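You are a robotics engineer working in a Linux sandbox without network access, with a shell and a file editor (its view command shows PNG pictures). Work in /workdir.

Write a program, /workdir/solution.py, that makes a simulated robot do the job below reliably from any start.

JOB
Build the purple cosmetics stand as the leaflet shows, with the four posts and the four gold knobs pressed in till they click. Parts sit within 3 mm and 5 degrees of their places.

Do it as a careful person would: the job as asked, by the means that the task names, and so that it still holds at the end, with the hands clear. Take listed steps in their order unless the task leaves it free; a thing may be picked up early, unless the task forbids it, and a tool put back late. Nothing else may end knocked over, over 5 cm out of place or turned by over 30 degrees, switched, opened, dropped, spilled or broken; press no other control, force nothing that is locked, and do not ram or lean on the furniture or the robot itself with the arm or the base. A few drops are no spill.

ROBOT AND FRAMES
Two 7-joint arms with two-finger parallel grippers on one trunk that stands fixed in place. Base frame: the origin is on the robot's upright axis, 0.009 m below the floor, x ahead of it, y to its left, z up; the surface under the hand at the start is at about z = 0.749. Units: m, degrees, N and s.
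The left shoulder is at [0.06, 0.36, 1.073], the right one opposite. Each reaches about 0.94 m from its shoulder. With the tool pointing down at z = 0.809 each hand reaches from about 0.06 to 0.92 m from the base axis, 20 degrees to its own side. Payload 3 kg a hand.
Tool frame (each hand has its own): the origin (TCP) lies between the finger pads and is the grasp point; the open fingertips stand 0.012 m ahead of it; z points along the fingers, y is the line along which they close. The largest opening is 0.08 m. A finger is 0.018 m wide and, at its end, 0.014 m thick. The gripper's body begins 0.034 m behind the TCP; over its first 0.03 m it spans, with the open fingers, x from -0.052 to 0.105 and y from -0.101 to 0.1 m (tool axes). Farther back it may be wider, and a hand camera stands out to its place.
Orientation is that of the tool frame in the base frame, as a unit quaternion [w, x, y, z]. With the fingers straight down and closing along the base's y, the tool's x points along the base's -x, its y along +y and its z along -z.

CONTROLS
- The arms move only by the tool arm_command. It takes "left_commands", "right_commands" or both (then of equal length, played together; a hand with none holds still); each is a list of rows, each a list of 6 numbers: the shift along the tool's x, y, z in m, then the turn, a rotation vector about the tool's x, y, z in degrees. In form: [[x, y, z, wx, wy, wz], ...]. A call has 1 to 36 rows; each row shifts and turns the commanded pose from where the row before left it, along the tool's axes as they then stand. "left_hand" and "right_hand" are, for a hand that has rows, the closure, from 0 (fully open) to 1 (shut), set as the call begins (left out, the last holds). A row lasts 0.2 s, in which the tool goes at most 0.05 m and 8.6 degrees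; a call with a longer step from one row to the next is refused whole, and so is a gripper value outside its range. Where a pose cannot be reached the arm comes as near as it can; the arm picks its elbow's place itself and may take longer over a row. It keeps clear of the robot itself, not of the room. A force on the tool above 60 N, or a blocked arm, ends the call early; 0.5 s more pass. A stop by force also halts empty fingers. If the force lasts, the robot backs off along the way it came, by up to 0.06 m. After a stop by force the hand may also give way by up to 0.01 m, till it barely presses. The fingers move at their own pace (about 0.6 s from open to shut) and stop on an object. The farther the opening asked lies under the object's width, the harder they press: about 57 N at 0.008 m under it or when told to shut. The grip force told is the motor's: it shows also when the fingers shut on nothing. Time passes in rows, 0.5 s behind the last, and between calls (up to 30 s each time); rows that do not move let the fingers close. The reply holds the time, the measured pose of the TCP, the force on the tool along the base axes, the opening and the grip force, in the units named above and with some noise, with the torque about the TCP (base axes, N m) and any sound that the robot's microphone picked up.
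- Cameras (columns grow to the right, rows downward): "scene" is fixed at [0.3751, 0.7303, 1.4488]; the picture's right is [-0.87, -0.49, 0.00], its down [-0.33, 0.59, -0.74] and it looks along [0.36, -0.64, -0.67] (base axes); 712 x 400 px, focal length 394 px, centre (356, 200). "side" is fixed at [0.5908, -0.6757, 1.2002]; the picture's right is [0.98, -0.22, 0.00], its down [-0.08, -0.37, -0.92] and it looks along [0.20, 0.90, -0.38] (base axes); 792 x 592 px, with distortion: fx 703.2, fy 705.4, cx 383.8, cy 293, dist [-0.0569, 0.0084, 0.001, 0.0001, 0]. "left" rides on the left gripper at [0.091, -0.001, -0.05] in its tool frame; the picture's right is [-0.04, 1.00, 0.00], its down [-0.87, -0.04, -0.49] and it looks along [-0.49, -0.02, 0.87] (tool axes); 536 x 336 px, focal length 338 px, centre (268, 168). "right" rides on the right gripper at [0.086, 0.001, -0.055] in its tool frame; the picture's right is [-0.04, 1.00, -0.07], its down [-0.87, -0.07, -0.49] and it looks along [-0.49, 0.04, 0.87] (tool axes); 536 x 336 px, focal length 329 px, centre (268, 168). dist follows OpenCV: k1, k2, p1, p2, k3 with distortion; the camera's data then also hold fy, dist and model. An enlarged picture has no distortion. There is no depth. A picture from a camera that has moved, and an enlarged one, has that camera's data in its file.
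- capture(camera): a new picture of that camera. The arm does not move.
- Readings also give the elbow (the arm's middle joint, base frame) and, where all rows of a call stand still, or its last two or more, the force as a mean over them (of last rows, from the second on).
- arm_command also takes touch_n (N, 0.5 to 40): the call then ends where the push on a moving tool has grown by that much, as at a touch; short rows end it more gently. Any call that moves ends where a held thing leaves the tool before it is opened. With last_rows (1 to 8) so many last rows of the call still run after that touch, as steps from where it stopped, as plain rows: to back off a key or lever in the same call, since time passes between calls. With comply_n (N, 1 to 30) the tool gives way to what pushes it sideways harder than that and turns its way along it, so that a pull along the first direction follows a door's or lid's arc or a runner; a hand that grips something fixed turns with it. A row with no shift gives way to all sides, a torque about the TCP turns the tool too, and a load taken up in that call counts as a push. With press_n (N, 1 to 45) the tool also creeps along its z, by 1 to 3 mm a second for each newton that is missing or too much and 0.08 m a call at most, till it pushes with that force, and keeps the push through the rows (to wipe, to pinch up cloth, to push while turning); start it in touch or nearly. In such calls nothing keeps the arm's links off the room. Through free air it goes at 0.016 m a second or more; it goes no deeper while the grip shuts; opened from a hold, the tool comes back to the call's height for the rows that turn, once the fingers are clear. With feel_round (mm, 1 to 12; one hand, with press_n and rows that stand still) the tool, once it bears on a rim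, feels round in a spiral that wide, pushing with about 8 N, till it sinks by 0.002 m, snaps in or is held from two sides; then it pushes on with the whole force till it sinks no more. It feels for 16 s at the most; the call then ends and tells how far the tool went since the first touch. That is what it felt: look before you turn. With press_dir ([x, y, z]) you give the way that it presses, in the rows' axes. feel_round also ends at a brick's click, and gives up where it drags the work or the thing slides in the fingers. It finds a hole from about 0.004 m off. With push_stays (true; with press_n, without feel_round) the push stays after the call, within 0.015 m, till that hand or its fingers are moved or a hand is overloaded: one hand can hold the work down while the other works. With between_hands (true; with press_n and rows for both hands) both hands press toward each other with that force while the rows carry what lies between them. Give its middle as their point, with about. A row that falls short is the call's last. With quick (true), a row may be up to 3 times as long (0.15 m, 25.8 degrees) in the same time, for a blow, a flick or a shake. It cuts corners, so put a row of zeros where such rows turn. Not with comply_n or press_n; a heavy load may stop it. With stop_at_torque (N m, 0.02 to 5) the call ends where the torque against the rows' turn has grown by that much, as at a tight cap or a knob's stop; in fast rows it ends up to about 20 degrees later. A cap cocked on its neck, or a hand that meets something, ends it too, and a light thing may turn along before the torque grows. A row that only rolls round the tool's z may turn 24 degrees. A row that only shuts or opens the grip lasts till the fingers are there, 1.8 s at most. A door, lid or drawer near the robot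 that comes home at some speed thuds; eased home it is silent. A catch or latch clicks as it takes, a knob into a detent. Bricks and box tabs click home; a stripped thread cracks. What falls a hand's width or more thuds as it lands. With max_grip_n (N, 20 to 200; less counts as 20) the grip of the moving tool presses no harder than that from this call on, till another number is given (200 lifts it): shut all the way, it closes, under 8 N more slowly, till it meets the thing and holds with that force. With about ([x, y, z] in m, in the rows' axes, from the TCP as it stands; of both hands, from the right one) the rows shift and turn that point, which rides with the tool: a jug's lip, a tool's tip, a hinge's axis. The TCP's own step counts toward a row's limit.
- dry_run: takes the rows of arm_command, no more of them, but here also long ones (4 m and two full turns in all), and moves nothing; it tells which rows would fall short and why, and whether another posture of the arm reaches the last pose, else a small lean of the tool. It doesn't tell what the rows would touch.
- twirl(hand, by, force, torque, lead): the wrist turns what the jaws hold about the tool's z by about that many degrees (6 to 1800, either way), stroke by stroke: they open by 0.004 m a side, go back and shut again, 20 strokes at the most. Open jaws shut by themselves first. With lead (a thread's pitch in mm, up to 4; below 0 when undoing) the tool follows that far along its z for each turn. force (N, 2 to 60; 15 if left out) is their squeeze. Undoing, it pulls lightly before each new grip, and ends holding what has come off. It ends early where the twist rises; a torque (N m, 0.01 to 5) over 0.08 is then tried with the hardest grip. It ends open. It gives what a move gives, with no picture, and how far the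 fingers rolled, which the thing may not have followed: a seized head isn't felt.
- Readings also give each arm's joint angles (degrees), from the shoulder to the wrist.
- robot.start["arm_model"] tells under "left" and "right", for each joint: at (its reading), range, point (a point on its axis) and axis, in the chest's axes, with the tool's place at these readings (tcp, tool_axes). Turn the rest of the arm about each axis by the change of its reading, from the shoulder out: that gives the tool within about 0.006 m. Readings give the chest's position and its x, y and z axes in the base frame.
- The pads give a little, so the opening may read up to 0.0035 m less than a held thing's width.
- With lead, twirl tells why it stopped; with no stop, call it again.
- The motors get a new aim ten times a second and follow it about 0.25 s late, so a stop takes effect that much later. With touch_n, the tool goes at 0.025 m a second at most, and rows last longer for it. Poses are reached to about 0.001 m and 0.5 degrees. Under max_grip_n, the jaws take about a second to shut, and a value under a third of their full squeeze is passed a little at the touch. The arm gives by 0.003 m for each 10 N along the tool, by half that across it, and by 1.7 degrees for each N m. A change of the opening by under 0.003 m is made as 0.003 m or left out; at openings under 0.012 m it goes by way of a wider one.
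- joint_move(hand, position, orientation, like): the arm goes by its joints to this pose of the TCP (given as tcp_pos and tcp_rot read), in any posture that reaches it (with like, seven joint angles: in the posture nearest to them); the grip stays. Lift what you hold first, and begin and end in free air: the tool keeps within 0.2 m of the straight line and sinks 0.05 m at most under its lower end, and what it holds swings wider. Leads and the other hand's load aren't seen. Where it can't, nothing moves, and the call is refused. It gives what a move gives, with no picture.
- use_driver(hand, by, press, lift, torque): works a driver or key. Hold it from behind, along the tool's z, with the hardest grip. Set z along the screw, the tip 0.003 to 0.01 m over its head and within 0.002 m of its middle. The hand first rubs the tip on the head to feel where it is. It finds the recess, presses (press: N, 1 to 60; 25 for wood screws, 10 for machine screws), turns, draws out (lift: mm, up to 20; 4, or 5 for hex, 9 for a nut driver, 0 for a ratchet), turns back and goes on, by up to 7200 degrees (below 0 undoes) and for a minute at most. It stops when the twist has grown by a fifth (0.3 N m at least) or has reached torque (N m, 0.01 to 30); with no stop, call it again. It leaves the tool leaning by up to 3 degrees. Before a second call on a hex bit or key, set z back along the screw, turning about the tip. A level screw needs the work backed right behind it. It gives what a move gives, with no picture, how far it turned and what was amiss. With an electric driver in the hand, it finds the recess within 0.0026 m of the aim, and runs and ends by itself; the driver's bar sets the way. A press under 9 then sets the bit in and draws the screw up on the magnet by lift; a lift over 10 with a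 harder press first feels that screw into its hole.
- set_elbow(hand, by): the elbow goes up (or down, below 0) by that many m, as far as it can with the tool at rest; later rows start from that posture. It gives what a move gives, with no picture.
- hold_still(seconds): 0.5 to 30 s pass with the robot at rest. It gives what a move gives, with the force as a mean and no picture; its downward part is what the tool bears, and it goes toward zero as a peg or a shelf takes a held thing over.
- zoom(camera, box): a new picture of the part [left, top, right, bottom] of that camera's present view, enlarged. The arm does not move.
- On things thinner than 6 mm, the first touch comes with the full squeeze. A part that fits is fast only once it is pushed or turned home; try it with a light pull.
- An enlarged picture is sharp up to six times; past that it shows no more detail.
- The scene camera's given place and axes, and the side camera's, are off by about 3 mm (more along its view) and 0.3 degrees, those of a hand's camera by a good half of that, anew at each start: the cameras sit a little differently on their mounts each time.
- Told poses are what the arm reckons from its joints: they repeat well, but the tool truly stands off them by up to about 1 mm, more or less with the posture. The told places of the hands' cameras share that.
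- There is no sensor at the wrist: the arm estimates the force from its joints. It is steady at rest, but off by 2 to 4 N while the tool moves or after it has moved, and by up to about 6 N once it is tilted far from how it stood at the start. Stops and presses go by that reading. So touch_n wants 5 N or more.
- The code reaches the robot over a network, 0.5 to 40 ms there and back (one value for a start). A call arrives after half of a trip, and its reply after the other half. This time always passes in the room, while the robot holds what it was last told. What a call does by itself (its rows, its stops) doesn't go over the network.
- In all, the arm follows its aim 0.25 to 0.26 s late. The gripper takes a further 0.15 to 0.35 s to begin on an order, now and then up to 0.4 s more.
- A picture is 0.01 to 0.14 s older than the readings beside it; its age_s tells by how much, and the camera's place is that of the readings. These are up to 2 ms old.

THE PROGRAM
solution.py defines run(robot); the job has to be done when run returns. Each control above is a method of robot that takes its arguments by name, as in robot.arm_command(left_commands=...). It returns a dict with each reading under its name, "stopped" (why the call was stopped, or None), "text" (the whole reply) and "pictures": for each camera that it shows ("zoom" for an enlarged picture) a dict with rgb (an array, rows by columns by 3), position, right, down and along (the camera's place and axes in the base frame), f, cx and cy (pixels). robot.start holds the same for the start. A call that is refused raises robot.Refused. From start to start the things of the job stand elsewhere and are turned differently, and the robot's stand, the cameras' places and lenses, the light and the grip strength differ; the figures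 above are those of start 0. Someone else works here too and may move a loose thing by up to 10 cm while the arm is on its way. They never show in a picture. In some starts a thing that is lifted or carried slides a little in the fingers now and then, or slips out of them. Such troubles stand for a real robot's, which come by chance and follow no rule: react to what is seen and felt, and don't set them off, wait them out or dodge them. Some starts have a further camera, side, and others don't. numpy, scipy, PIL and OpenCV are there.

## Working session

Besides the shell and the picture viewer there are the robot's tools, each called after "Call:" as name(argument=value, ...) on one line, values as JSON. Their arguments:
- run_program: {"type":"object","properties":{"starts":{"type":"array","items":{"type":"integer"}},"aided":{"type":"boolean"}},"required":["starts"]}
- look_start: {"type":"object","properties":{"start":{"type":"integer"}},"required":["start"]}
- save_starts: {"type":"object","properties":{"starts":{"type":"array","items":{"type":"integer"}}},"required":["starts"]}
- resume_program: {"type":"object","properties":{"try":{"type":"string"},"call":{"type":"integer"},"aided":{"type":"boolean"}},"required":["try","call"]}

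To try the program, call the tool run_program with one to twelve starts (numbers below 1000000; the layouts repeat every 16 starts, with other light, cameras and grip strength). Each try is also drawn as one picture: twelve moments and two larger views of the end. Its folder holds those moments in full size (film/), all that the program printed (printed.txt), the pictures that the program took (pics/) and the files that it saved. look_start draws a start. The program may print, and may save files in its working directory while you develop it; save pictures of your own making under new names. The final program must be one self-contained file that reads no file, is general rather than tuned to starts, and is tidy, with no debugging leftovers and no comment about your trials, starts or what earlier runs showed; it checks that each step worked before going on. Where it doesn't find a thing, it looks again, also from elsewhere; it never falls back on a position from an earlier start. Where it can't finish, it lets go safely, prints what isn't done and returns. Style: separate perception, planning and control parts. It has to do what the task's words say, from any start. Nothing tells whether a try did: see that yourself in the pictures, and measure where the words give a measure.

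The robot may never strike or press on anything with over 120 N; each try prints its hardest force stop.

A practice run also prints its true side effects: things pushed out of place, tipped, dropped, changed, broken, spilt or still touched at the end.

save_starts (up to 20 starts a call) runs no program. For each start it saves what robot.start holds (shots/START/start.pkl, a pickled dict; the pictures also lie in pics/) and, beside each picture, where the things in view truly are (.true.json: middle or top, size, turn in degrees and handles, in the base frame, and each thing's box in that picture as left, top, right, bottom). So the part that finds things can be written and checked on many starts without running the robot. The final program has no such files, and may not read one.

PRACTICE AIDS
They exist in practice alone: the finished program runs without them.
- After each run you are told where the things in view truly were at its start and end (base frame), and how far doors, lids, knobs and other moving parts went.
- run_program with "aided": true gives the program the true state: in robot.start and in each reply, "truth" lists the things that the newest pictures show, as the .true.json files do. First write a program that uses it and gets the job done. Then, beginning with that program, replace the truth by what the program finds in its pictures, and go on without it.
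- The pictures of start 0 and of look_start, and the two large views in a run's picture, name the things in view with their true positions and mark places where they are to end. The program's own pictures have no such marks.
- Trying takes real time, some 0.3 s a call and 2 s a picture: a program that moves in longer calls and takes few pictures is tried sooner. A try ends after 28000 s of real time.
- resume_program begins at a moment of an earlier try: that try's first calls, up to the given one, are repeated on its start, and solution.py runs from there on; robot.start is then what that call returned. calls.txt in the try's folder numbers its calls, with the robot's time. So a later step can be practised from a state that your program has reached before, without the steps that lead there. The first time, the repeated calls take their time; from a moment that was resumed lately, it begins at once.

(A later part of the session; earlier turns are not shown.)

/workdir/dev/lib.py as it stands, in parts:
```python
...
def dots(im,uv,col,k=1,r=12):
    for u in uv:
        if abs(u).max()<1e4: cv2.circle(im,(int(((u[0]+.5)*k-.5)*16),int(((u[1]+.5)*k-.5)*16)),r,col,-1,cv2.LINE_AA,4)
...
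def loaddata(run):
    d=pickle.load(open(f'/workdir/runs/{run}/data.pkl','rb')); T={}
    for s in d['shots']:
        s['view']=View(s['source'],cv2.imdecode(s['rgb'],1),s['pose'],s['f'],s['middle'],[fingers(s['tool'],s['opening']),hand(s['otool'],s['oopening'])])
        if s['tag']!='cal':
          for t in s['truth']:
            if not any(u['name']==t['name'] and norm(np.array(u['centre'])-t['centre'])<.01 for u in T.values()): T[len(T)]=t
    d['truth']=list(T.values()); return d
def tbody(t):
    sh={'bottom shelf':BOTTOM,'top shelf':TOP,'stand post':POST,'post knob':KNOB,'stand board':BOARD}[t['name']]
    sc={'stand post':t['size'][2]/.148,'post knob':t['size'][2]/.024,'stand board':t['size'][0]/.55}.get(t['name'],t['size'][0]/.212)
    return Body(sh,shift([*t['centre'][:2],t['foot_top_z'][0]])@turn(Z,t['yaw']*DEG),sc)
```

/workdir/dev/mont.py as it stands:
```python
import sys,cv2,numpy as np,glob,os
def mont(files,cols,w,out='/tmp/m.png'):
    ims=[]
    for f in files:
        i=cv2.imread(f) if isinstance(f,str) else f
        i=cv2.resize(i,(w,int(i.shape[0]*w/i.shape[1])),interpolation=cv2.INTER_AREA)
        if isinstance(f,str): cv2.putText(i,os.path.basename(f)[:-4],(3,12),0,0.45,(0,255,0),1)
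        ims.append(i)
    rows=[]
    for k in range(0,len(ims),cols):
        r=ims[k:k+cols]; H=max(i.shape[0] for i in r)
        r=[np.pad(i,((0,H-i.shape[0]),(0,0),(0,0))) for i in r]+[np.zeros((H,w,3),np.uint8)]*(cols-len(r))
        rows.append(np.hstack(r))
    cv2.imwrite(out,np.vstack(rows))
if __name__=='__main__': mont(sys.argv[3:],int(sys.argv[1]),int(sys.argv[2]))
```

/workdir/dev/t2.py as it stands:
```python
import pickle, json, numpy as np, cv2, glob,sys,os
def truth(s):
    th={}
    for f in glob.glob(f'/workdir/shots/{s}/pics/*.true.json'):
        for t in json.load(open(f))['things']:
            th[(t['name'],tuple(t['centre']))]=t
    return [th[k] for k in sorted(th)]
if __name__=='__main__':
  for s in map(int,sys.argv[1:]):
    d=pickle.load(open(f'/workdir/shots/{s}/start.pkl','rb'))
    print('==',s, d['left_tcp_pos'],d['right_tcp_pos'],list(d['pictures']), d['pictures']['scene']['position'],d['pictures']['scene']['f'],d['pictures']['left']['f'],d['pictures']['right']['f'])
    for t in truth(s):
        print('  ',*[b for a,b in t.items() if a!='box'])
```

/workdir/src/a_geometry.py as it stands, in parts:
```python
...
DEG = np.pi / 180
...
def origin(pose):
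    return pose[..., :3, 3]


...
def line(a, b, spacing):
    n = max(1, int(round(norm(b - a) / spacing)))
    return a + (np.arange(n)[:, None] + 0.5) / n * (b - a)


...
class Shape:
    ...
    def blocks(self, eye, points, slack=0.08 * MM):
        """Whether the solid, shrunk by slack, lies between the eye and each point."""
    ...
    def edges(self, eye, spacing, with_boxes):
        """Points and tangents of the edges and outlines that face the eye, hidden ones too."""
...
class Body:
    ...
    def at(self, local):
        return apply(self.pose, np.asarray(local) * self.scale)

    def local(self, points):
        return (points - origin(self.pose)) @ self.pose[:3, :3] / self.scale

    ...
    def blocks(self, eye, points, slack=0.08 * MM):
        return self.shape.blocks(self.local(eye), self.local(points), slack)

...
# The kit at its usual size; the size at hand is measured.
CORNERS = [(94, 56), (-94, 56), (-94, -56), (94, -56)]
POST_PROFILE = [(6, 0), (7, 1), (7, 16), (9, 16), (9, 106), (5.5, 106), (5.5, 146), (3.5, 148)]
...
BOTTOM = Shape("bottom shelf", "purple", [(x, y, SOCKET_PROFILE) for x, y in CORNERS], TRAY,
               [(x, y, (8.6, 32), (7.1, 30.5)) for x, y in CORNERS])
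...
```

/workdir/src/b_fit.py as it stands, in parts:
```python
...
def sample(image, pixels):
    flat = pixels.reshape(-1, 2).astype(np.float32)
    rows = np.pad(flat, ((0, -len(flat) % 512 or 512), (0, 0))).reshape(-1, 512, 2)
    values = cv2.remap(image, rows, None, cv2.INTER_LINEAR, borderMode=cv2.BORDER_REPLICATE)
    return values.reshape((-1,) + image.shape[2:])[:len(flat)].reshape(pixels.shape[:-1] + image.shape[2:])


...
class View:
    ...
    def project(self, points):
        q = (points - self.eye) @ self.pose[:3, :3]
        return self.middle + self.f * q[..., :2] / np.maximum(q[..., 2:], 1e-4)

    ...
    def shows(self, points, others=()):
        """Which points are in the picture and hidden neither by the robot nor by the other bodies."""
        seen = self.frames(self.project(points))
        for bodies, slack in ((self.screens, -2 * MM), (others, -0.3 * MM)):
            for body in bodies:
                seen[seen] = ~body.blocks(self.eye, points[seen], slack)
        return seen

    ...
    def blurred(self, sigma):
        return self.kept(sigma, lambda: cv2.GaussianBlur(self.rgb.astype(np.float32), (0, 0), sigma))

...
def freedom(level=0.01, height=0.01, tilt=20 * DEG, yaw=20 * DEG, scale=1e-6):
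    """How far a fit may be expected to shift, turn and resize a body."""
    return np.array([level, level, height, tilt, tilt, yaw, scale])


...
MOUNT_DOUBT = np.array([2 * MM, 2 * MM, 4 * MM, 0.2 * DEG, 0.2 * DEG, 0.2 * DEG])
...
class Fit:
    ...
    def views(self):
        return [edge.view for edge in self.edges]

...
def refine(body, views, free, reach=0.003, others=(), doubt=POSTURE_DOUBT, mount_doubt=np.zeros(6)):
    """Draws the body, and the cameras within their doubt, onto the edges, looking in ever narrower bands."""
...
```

```bash
cd /workdir/dev; cat > c1.py <<'E'
from lib import *
import time
runs=[os.path.basename(os.path.dirname(f)) for f in sorted(glob.glob('/workdir/runs/01[34]*/data.pkl'))]
ims=[]
for r in runs:
    d=loaddata(r); B=tbody([t for t in d['truth'] if t['name']=='bottom shelf'][0])
    others=[tbody(t) for t in d['truth'] if t['name'] in('top shelf','stand post','post knob')]
    vs=[s['view'] for s in d['shots'] if s['tag'] in('s','s2','cal')]
    t0=time.time()
    f=refine(B,vs,freedom(scale=.03),0.006,others,mount_doubt=MOUNT_DOUBT)
    src=np.array([v.source for v in vs])
    E={k:f.camera_errors[src==k].mean(0)*np.repeat([1000,57.3],3) for k in('left','right')}
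    print(r,'q %.2f'%f.quality,'d',(origin(f.body.pose)-origin(B.pose)).round(4)*1000,'sc %.3f %.3f'%(f.body.scale,B.scale),'tilt %.2f'%(f.body.tilt/DEG),E['left'].round(1),E['right'].round(1),'touch',{k[0]:round(1000*(z-origin(f.body.pose)[2]-.03*B.scale),1) for k,z in d['touches'].items()}.values().__iter__().__next__() if d['touches'] else '', '%.1fs'%(time.time()-t0))
    if r in('014_start99','014_start108'):
        for v in f.views[6:8]:
            im=cv2.resize(v.rgb[...,::-1],None,fx=1.8,fy=1.8,interpolation=cv2.INTER_CUBIC)
            l,_=BOTTOM.edges(f.body.local(v.eye),.002,True); l=l[~BOTTOM.blocks(f.body.local(v.eye),l)]; dots(im,v.project(f.body.at(l)),(0,255,0),1.8); ims.append(im)
mont(ims,2,960)
E
python c1.py
```

```text
013_start1 q 0.57 d [-0.2 -0.3  0.8] sc 1.024 1.028 tilt 0.03 [ 2.2  2.  -0.9  0.   0.1 -0. ] [ 0.9 -1.7  2.3  0.1  0.  -0. ] touch 11.7 0.5s
013_start7 q 0.72 d [ 0.   0.7 -0.2] sc 1.000 1.005 tilt 0.07 [ 2.  -0.7 -5.   0.1  0.   0. ] [-0.6 -0.2  3.3  0.1 -0.1  0.1] touch 12.6 0.5s
014_start101 q 0.68 d [0.2 0.6 0.6] sc 1.029 1.033 tilt 0.07 [ 2.7  1.1 -2.6  0.1  0.  -0. ] [-1.9 -2.9  0.1  0.1  0.1  0. ] touch 11.6 0.5s
014_start102 q 0.78 d [ 1.6 -0.1  1. ] sc 1.028 1.028 tilt 0.16 [ 1.5  1.6 -1.9 -0.   0.2 -0.2] [ 0.7 -1.5  1.6  0.1 -0.1  0. ] touch  0.6s
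014_start104 q 0.76 d [-0.5  0.6 -1.2] sc 1.002 1.000 tilt 0.08 [ 0.4  0.6 -3.1 -0.1 -0.  -0. ] [-1.4 -0.1  1.4  0.  -0.1  0. ] touch 13.0 0.5s
014_start105 q 0.72 d [-0.5  0.5 -1.5] sc 1.034 1.038 tilt 0.18 [ 0.6 -0.6 -0.7  0.1  0.1  0.2] [-0.7  0.7 -0.6  0.   0.  -0. ] touch 13.5 0.6s
014_start106 q 0.71 d [1.  0.3 1.3] sc 0.960 0.962 tilt 0.11 [-0.   0.6 -1.3  0.1 -0.1  0. ] [ 0.6 -1.5  2.9  0.1 -0.   0.1] touch 11.1 0.6s
014_start107 q 0.74 d [-0.   0.5  0.9] sc 0.967 0.967 tilt 0.08 [-0.1  0.1 -2.5  0.1 -0.   0. ] [-0.3 -1.4  0.1  0.2  0.  -0.1] touch 11.1 0.5s
014_start108 q 0.73 d [-0.9 -0.3 -0.8] sc 1.021 1.024 tilt 0.04 [ 0.8  0.4  0.3  0.1 -0.1  0.2] [-3.  -1.  -2.6  0.  -0.  -0.1] touch 12.9 0.5s
014_start109 q 0.67 d [-0.9  1.   0.6] sc 1.023 1.028 tilt 0.17 [ 3.2 -0.5 -1.   0.3  0.   0. ] [-0.3 -0.9 -1.8  0.2 -0.1 -0.1] touch 10.7 0.5s
014_start96 q 0.72 d [-0.4  0.1  0. ] sc 0.955 0.958 tilt 0.09 [ 1.5  0.5 -0.9  0.   0.   0. ] [-0.1 -0.   0.1 -0.1  0.1  0.1] touch 12.8 0.5s
014_start98 q 0.69 d [0.6 0.1 1.7] sc 0.935 0.939 tilt 0.12 [1.2 1.2 0.5 0.1 0.1 0.1] [-2.  -1.3  5.9  0.1  0.  -0. ] touch 11.0 0.5s
014_start99 q 0.72 d [ 0.4  0.1 -0.2] sc 1.027 1.028 tilt 0.08 [ 2.   0.2 -2.4 -0.1  0.2  0.1] [-0.5  0.2  1.9 -0.1  0.   0.1] touch 11.9 0.6s
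```

View /tmp/m.png

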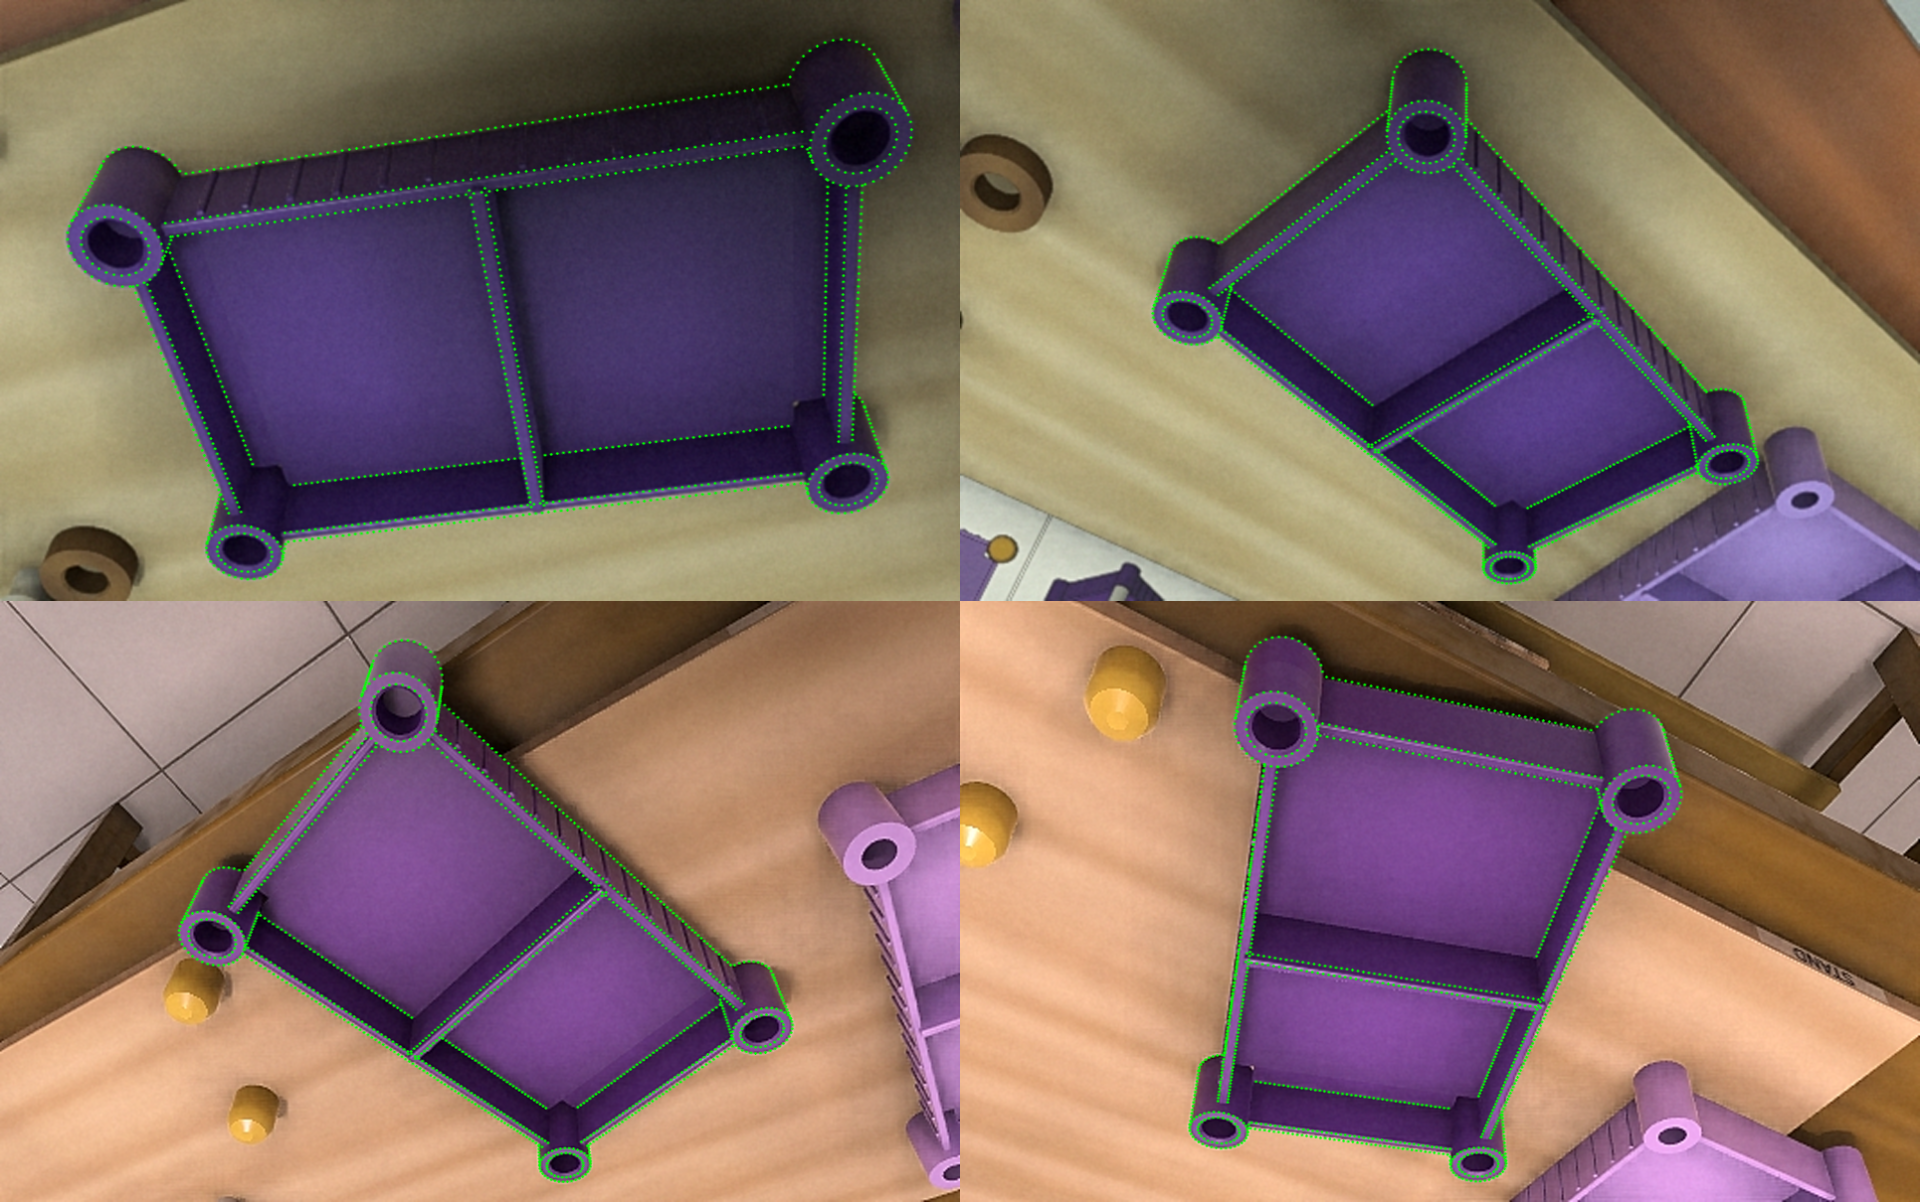

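```bash
cd /workdir; grep -n -i -B1 -A3 "touch\|changed by" runs/007_start12/printed.txt runs/008_start12/printed.txt runs/006_start12/printed.txt | cut -c1-260 | head -24; cd dev; cat > c2.py <<'E'
from lib import *
import matplotlib; matplotlib.use('Agg')
E
python c2.py
```

```text
runs/006_start12/printed.txt-2- 152.8 [0.6532, -0.0488, 0.9526] F [0.79, -0.35, 0.65] T [0.07, 0.06, 0.06] w 0.0 42.5 
runs/006_start12/printed.txt:3: 155.2 [0.6545, -0.0487, 0.9439] F [0.3, -0.4, 3.3] T [0.13, 0.02, -0.02] w 0.0 42.9 {'stopped': "stopped in row 9 (right hand): the force on the tool changed by as much as was asked; the commanded pose now lies on the row's line
runs/006_start12/printed.txt-4- 163.1 [0.7488, 0.0479, 1.0014] F [-4.0, 0.2, -0.8] T [-0.14, -0.29, 0.01] w 0.0248 0.2 Traceback (most recent call last):
  File "/workdir/dev/c2.py", line 2, in <module>
    import matplotlib; matplotlib.use('Agg')
    ^^^^^^^^^^^^^^^^^
ModuleNotFoundError: No module named 'matplotlib'
```

```bash
cd /workdir/dev; cat > c2.py <<'E'
from lib import *
from t2 import truth
runs=[os.path.basename(os.path.dirname(f)) for f in sorted(glob.glob('/workdir/runs/01[34]*/data.pkl'))]
W=900
im=np.zeros((W,2*W,3),np.uint8)
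col={'stand post':(255,255,255),'post knob':(0,220,255),'bottom shelf':(200,0,120),'top shelf':(255,130,230),'stand board':(90,200,90),'table':(60,60,255)}
def px(a,b,k): return int(k*W+(a+.4)*W/1.6),int(W-(b+1)*W/3.2)
for k in(0,1):
  for a in np.arange(-.4,1.2,.2): cv2.line(im,px(a,-1,k),px(a,2.2,k),(50,50,50)); cv2.putText(im,'%.1f'%a,px(a,-.98,k),0,.4,(255,255,255))
  for b in np.arange(-1,2.2,.2): cv2.line(im,px(-.4,b,k),px(1.2,b,k),(50,50,50)); cv2.putText(im,'%.1f'%b,px(-.4,b,k),0,.4,(255,255,255))
rng=np.random.default_rng(0)
for r in runs:
    d=loaddata(r); n=int(r.split('start')[1])%16
    T=[t for t in d['truth'] if t['name'] in col and t['name']!='stand board']; Bs=[tbody(t) for t in T]
    bd=[t for t in d['truth']+truth(n)+truth(n+16) if t['name']=='stand board']
    line_=''
    for s in d['shots']:
        if s['tag'] not in('s','s2','knob'): continue
        k=int(s['tag']=='knob')
        v=s['view']; L=np.log(v.blurred(.8)+6); items=[]
        for t,b in zip(T,Bs):
            P={'stand post':np.array([[0,0,z] for z in(.03,.05,.07,.09)]),'post knob':np.array([0,0,.012])+rng.uniform(-.004,.004,(4,3))}.get(t['name'],rng.uniform([-.08,-.04,.02],[.08,.04,.02],(6,3)))
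            P=b.at(P); P=P[v.shows(P,[o for o in Bs if o is not b])]; items.append((t['name'],P))
        if bd:
            b=tbody(bd[0]); P=b.at(rng.uniform([-.26,-.15,.014],[.1,.15,.014],(10+80*k,3))); items.append(('stand board',P[v.shows(P,Bs)]))
            P=b.at(rng.uniform([.3,-.2,0],[.4,.1,0],(6+10*k,3))); items.append(('table',P[v.shows(P,Bs)]))
        w=[]
        for name,P in items:
            for c in sample(L,v.project(P)):
                cv2.circle(im,px(c[0]-c[1],c[1]-c[2],k),1,col[name],-1)
                if name=='stand post': w.append([c[0]-c[1],c[1]-c[2]])
        if w and not k: line_+=' %s(%.2f %.2f)'%(v.source[0],*np.median(w,0))
    print(r,line_)
cv2.imwrite('/tmp/m.png',im)
E
python c2.py
```

```text
013_start1  l(0.12 0.20) r(0.09 0.06) l(0.10 0.20) r(0.10 0.08) l(0.13 0.22) r(0.10 0.09)
013_start7  l(-0.01 0.10) r(0.07 0.04) l(-0.02 0.10) r(0.08 0.06) l(-0.00 0.11) r(0.08 0.09)
014_start101  l(0.10 0.14) r(0.06 0.09) l(0.10 0.14) r(0.06 0.11) l(0.12 0.16) r(0.08 0.14)
014_start102  l(0.06 0.17) r(0.10 0.13) l(0.04 0.17) r(0.10 0.13) l(0.07 0.19) r(0.10 0.15)
014_start104  l(0.09 0.04) r(0.07 0.01) l(0.09 0.05) r(0.08 0.03) l(0.11 0.06) r(0.08 0.02)
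014_start105  l(0.03 -0.00) r(-0.04 0.04) l(0.03 0.01) r(-0.04 0.04) l(0.05 0.03) r(-0.03 0.06)
014_start106  l(0.05 0.09) r(-0.02 0.08) l(0.05 0.10) r(-0.02 0.09) l(0.06 0.11) r(-0.02 0.11)
014_start107  l(0.06 0.06) r(0.12 0.01) l(0.06 0.06) r(0.13 0.01) l(0.08 0.08) r(0.14 0.03)
014_start108  l(0.01 0.18) r(-0.03 0.06) l(0.01 0.16) r(-0.02 0.08) l(0.02 0.18) r(-0.03 0.08)
014_start109  l(0.14 0.09) r(-0.00 0.18) l(0.14 0.08) r(-0.00 0.19) l(0.16 0.10) r(0.00 0.22)
014_start96  l(-0.02 0.06) r(0.00 -0.04) l(-0.02 0.06) r(0.02 -0.01) l(-0.00 0.06) r(0.01 -0.01)
014_start98  l(-0.02 0.10) r(0.08 0.06) l(-0.01 0.10) r(0.10 0.08) l(0.01 0.11) r(0.10 0.09)
014_start99  l(0.11 0.16) r(0.07 0.16) l(0.10 0.15) r(0.08 0.19) l(0.12 0.18) r(0.07 0.18)
```

View /tmp/m.png

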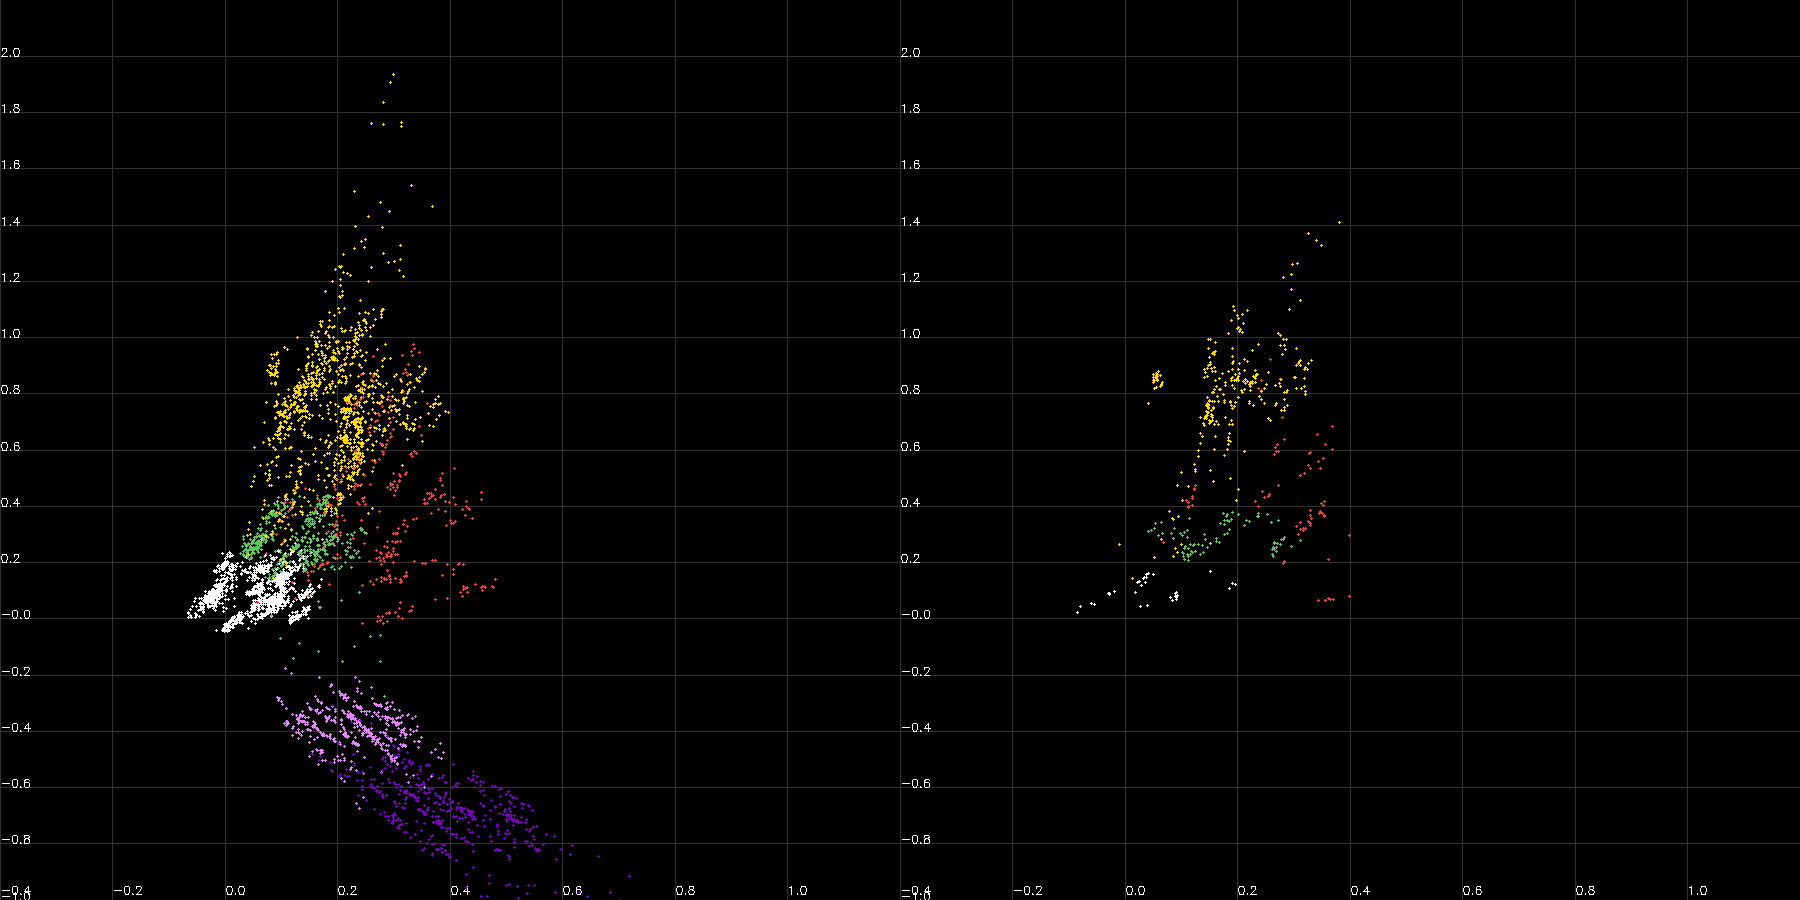

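```bash
cd /workdir/dev; sed -i 's/CORNERS = \[(94, 56), (-94, 56), (-94, -56), (94, -56)\]/CORNERS = [(93.7, 55.8), (-93.7, 55.8), (-93.7, -55.8), (93.7, -55.8)]/' ../src/a_geometry.py; cat > c3.py <<'E'
from lib import *
from t2 import truth
np.set_printoptions(precision=2,floatmode='fixed',sign=' ')
runs=[os.path.basename(os.path.dirname(f)) for f in sorted(glob.glob('/workdir/runs/01[34]*/data.pkl'))]
rng=np.random.default_rng(0)
for r in runs:
    d=loaddata(r); n=int(r.split('start')[1])%16
    T=[t for t in d['truth'] if t['name'] in ('stand post','post knob','bottom shelf','top shelf')]; Bs=[tbody(t) for t in T]
    bd=[t for t in d['truth']+truth(n)+truth(n+16) if t['name']=='stand board']
    for src in('left','right'):
      acc={}
      for s in d['shots']:
        if s['tag'] not in('s','s2') or s['source']!=src: continue
        v=s['view']; L=np.log(v.blurred(.8)+6); items=[]
        b=tbody(bd[0]); P=b.at(rng.uniform([-.26,-.15,.014],[.1,.15,.014],(80,3))); P=P[v.shows(P,Bs)]; ref=np.median(sample(L,v.project(P)),0)
        P=b.at(rng.uniform([-.4,-.22,0],[.4,-.18,0],(30,3))); items.append(('table',P[v.shows(P,Bs)]))
        for t,b in zip(T,Bs):
            P={'stand post':np.array([[0,0,z] for z in(.03,.05,.07,.09)]),'post knob':np.array([0,0,.012])+rng.uniform(-.004,.004,(4,3))}.get(t['name'],rng.uniform([-.08,-.04,.02],[.08,.04,.02],(26,3)))
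            P=b.at(P); P=P[v.shows(P,[o for o in Bs if o is not b])]; items.append((t['name'],P))
        for name,P in items: acc.setdefault(name,[]).extend(sample(L,v.project(P))-ref)
      print(r[9:],src[0],*[(lambda c:np.array([c[0]-c[1],c[1]-c[2],c[1]]))(np.median(acc[k],0)) for k in('stand post','post knob','table','bottom shelf','top shelf')])
E
python c3.py
```

```text
1 l [-0.05 -0.19 -0.18] [ 0.06  0.92 -0.32] [ 0.11  0.03 -0.50] [ 0.33 -1.03 -1.00] [ 0.15 -0.72 -0.40]
1 r [-0.10 -0.19  0.07] [ 0.06  0.75 -0.19] [ 0.11  0.03 -0.44] [ 0.35 -1.04 -1.00] [ 0.11 -0.69 -0.33]
7 l [-0.08 -0.17 -0.24] [ 0.04  0.44 -0.20] [ 0.22  0.01 -0.45] [ 0.30 -1.01 -0.98] [ 0.12 -0.71 -0.25]
7 r [-0.10 -0.14 -0.14] [ 0.06  0.40 -0.06] [ 0.19 -0.02 -0.43] [ 0.31 -0.95 -0.90] [ 0.12 -0.64 -0.27]
101 l [-0.06 -0.22  0.05] [ 0.06  0.39 -0.08] [ 0.13  0.41 -0.38] [ 0.27 -0.95 -1.05] [ 0.09 -0.66 -0.34]
101 r [-0.07 -0.18 -0.00] [ 0.08  0.43 -0.14] [ 0.16  0.43 -0.43] [ 0.28 -0.95 -1.03] [ 0.10 -0.65 -0.36]
102 l [-0.05 -0.24  0.03] [ 0.05  0.51  0.01] [ 0.23 -0.02 -0.57] [ 0.26 -0.93 -0.94] [ 0.11 -0.65 -0.31]
102 r [-0.06 -0.23  0.22] [ 0.07  0.63 -0.03] [ 0.24 -0.01 -0.61] [ 0.32 -1.04 -0.98] [ 0.16 -0.75 -0.40]
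104 l [-0.10 -0.24  0.02] [ 0.02  0.21  0.01] [ 0.04  0.07 -0.36] [ 0.21 -0.96 -0.90] [ 0.06 -0.67 -0.21]
104 r [-0.09 -0.20  0.03] [ 0.08  0.37 -0.10] [ 0.05  0.09 -0.40] [ 0.22 -0.93 -0.89] [ 0.07 -0.64 -0.26]
105 l [-0.08 -0.21  0.04] [ 0.06  0.63 -0.12] [-0.14 -0.36 -0.08] [ 0.28 -1.01 -0.82] [ 0.12 -0.77 -0.35]
105 r [-0.09 -0.24  0.04] [ 0.05  0.57  0.07] [-0.01 -0.42 -0.31] [ 0.31 -1.04 -0.93] [ 0.15 -0.77 -0.45]
106 l [-0.08 -0.16 -0.18] [ 0.06  0.31 -0.18] [-0.14 -0.20 -0.05] [ 0.18 -0.83 -0.87] [ 0.05 -0.58 -0.22]
106 r [-0.08 -0.16 -0.23] [ 0.05  0.49 -0.19] [-0.02 -0.19 -0.14] [ 0.25 -0.90 -1.01] [ 0.09 -0.63 -0.37]
107 l [-0.09 -0.19 -0.07] [ 0.08  0.32 -0.19] [ 0.13  0.34 -0.55] [ 0.20 -0.89 -0.94] [ 0.06 -0.63 -0.31]
107 r [-0.11 -0.21  0.00] [ 0.09  0.47 -0.17] [ 0.13  0.34 -0.56] [ 0.25 -1.00 -1.00] [ 0.08 -0.70 -0.40]
108 l [-0.08 -0.20 -0.11] [ 0.09  0.49 -0.25] [ 0.27  0.06 -0.46] [ 0.27 -1.03 -1.01] [ 0.09 -0.72 -0.35]
108 r [-0.08 -0.17 -0.18] [ 0.07  0.48 -0.23] [ 0.26  0.06 -0.49] [ 0.25 -0.93 -1.07] [ 0.08 -0.65 -0.45]
109 l [-0.07 -0.20  0.07] [ 0.08  0.46 -0.13] [ 0.12  0.14 -0.40] [ 0.29 -1.01 -0.91] [ 0.11 -0.68 -0.31]
109 r [-0.09 -0.21  0.10] [ 0.07  0.44 -0.07] [ 0.10  0.12 -0.37] [ 0.29 -1.03 -0.95] [ 0.14 -0.72 -0.38]
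96 l [-0.08 -0.21 -0.15] [ 0.03  0.39 -0.06] [ 0.18 -0.15 -0.51] [ 0.21 -0.88 -0.98] [ 0.07 -0.61 -0.34]
96 r [-0.09 -0.18 -0.02] [ 0.03  0.30 -0.01] [ 0.21 -0.16 -0.63] [ 0.23 -0.91 -1.05] [ 0.08 -0.62 -0.52]
98 l [-0.04 -0.17 -0.21] [ 0.13  0.53 -0.31] [ 0.30 -0.12 -0.46] [ 0.24 -0.91 -0.92] [ 0.09 -0.63 -0.25]
98 r [-0.07 -0.18 -0.13] [ 0.10  0.50 -0.24] [ 0.30 -0.10 -0.55] [ 0.25 -0.88 -0.97] [ 0.10 -0.64 -0.36]
99 l [-0.08 -0.13  0.05] [ 0.03  0.43 -0.09] [-0.07 -0.07 -0.26] [ 0.09 -0.72 -0.72] [ 0.05 -0.62 -0.30]
99 r [-0.10 -0.18  0.11] [-0.00  0.56  0.10] [ 0.01  0.25 -0.41] [ 0.34 -1.09 -1.10] [ 0.14 -0.76 -0.38]
```

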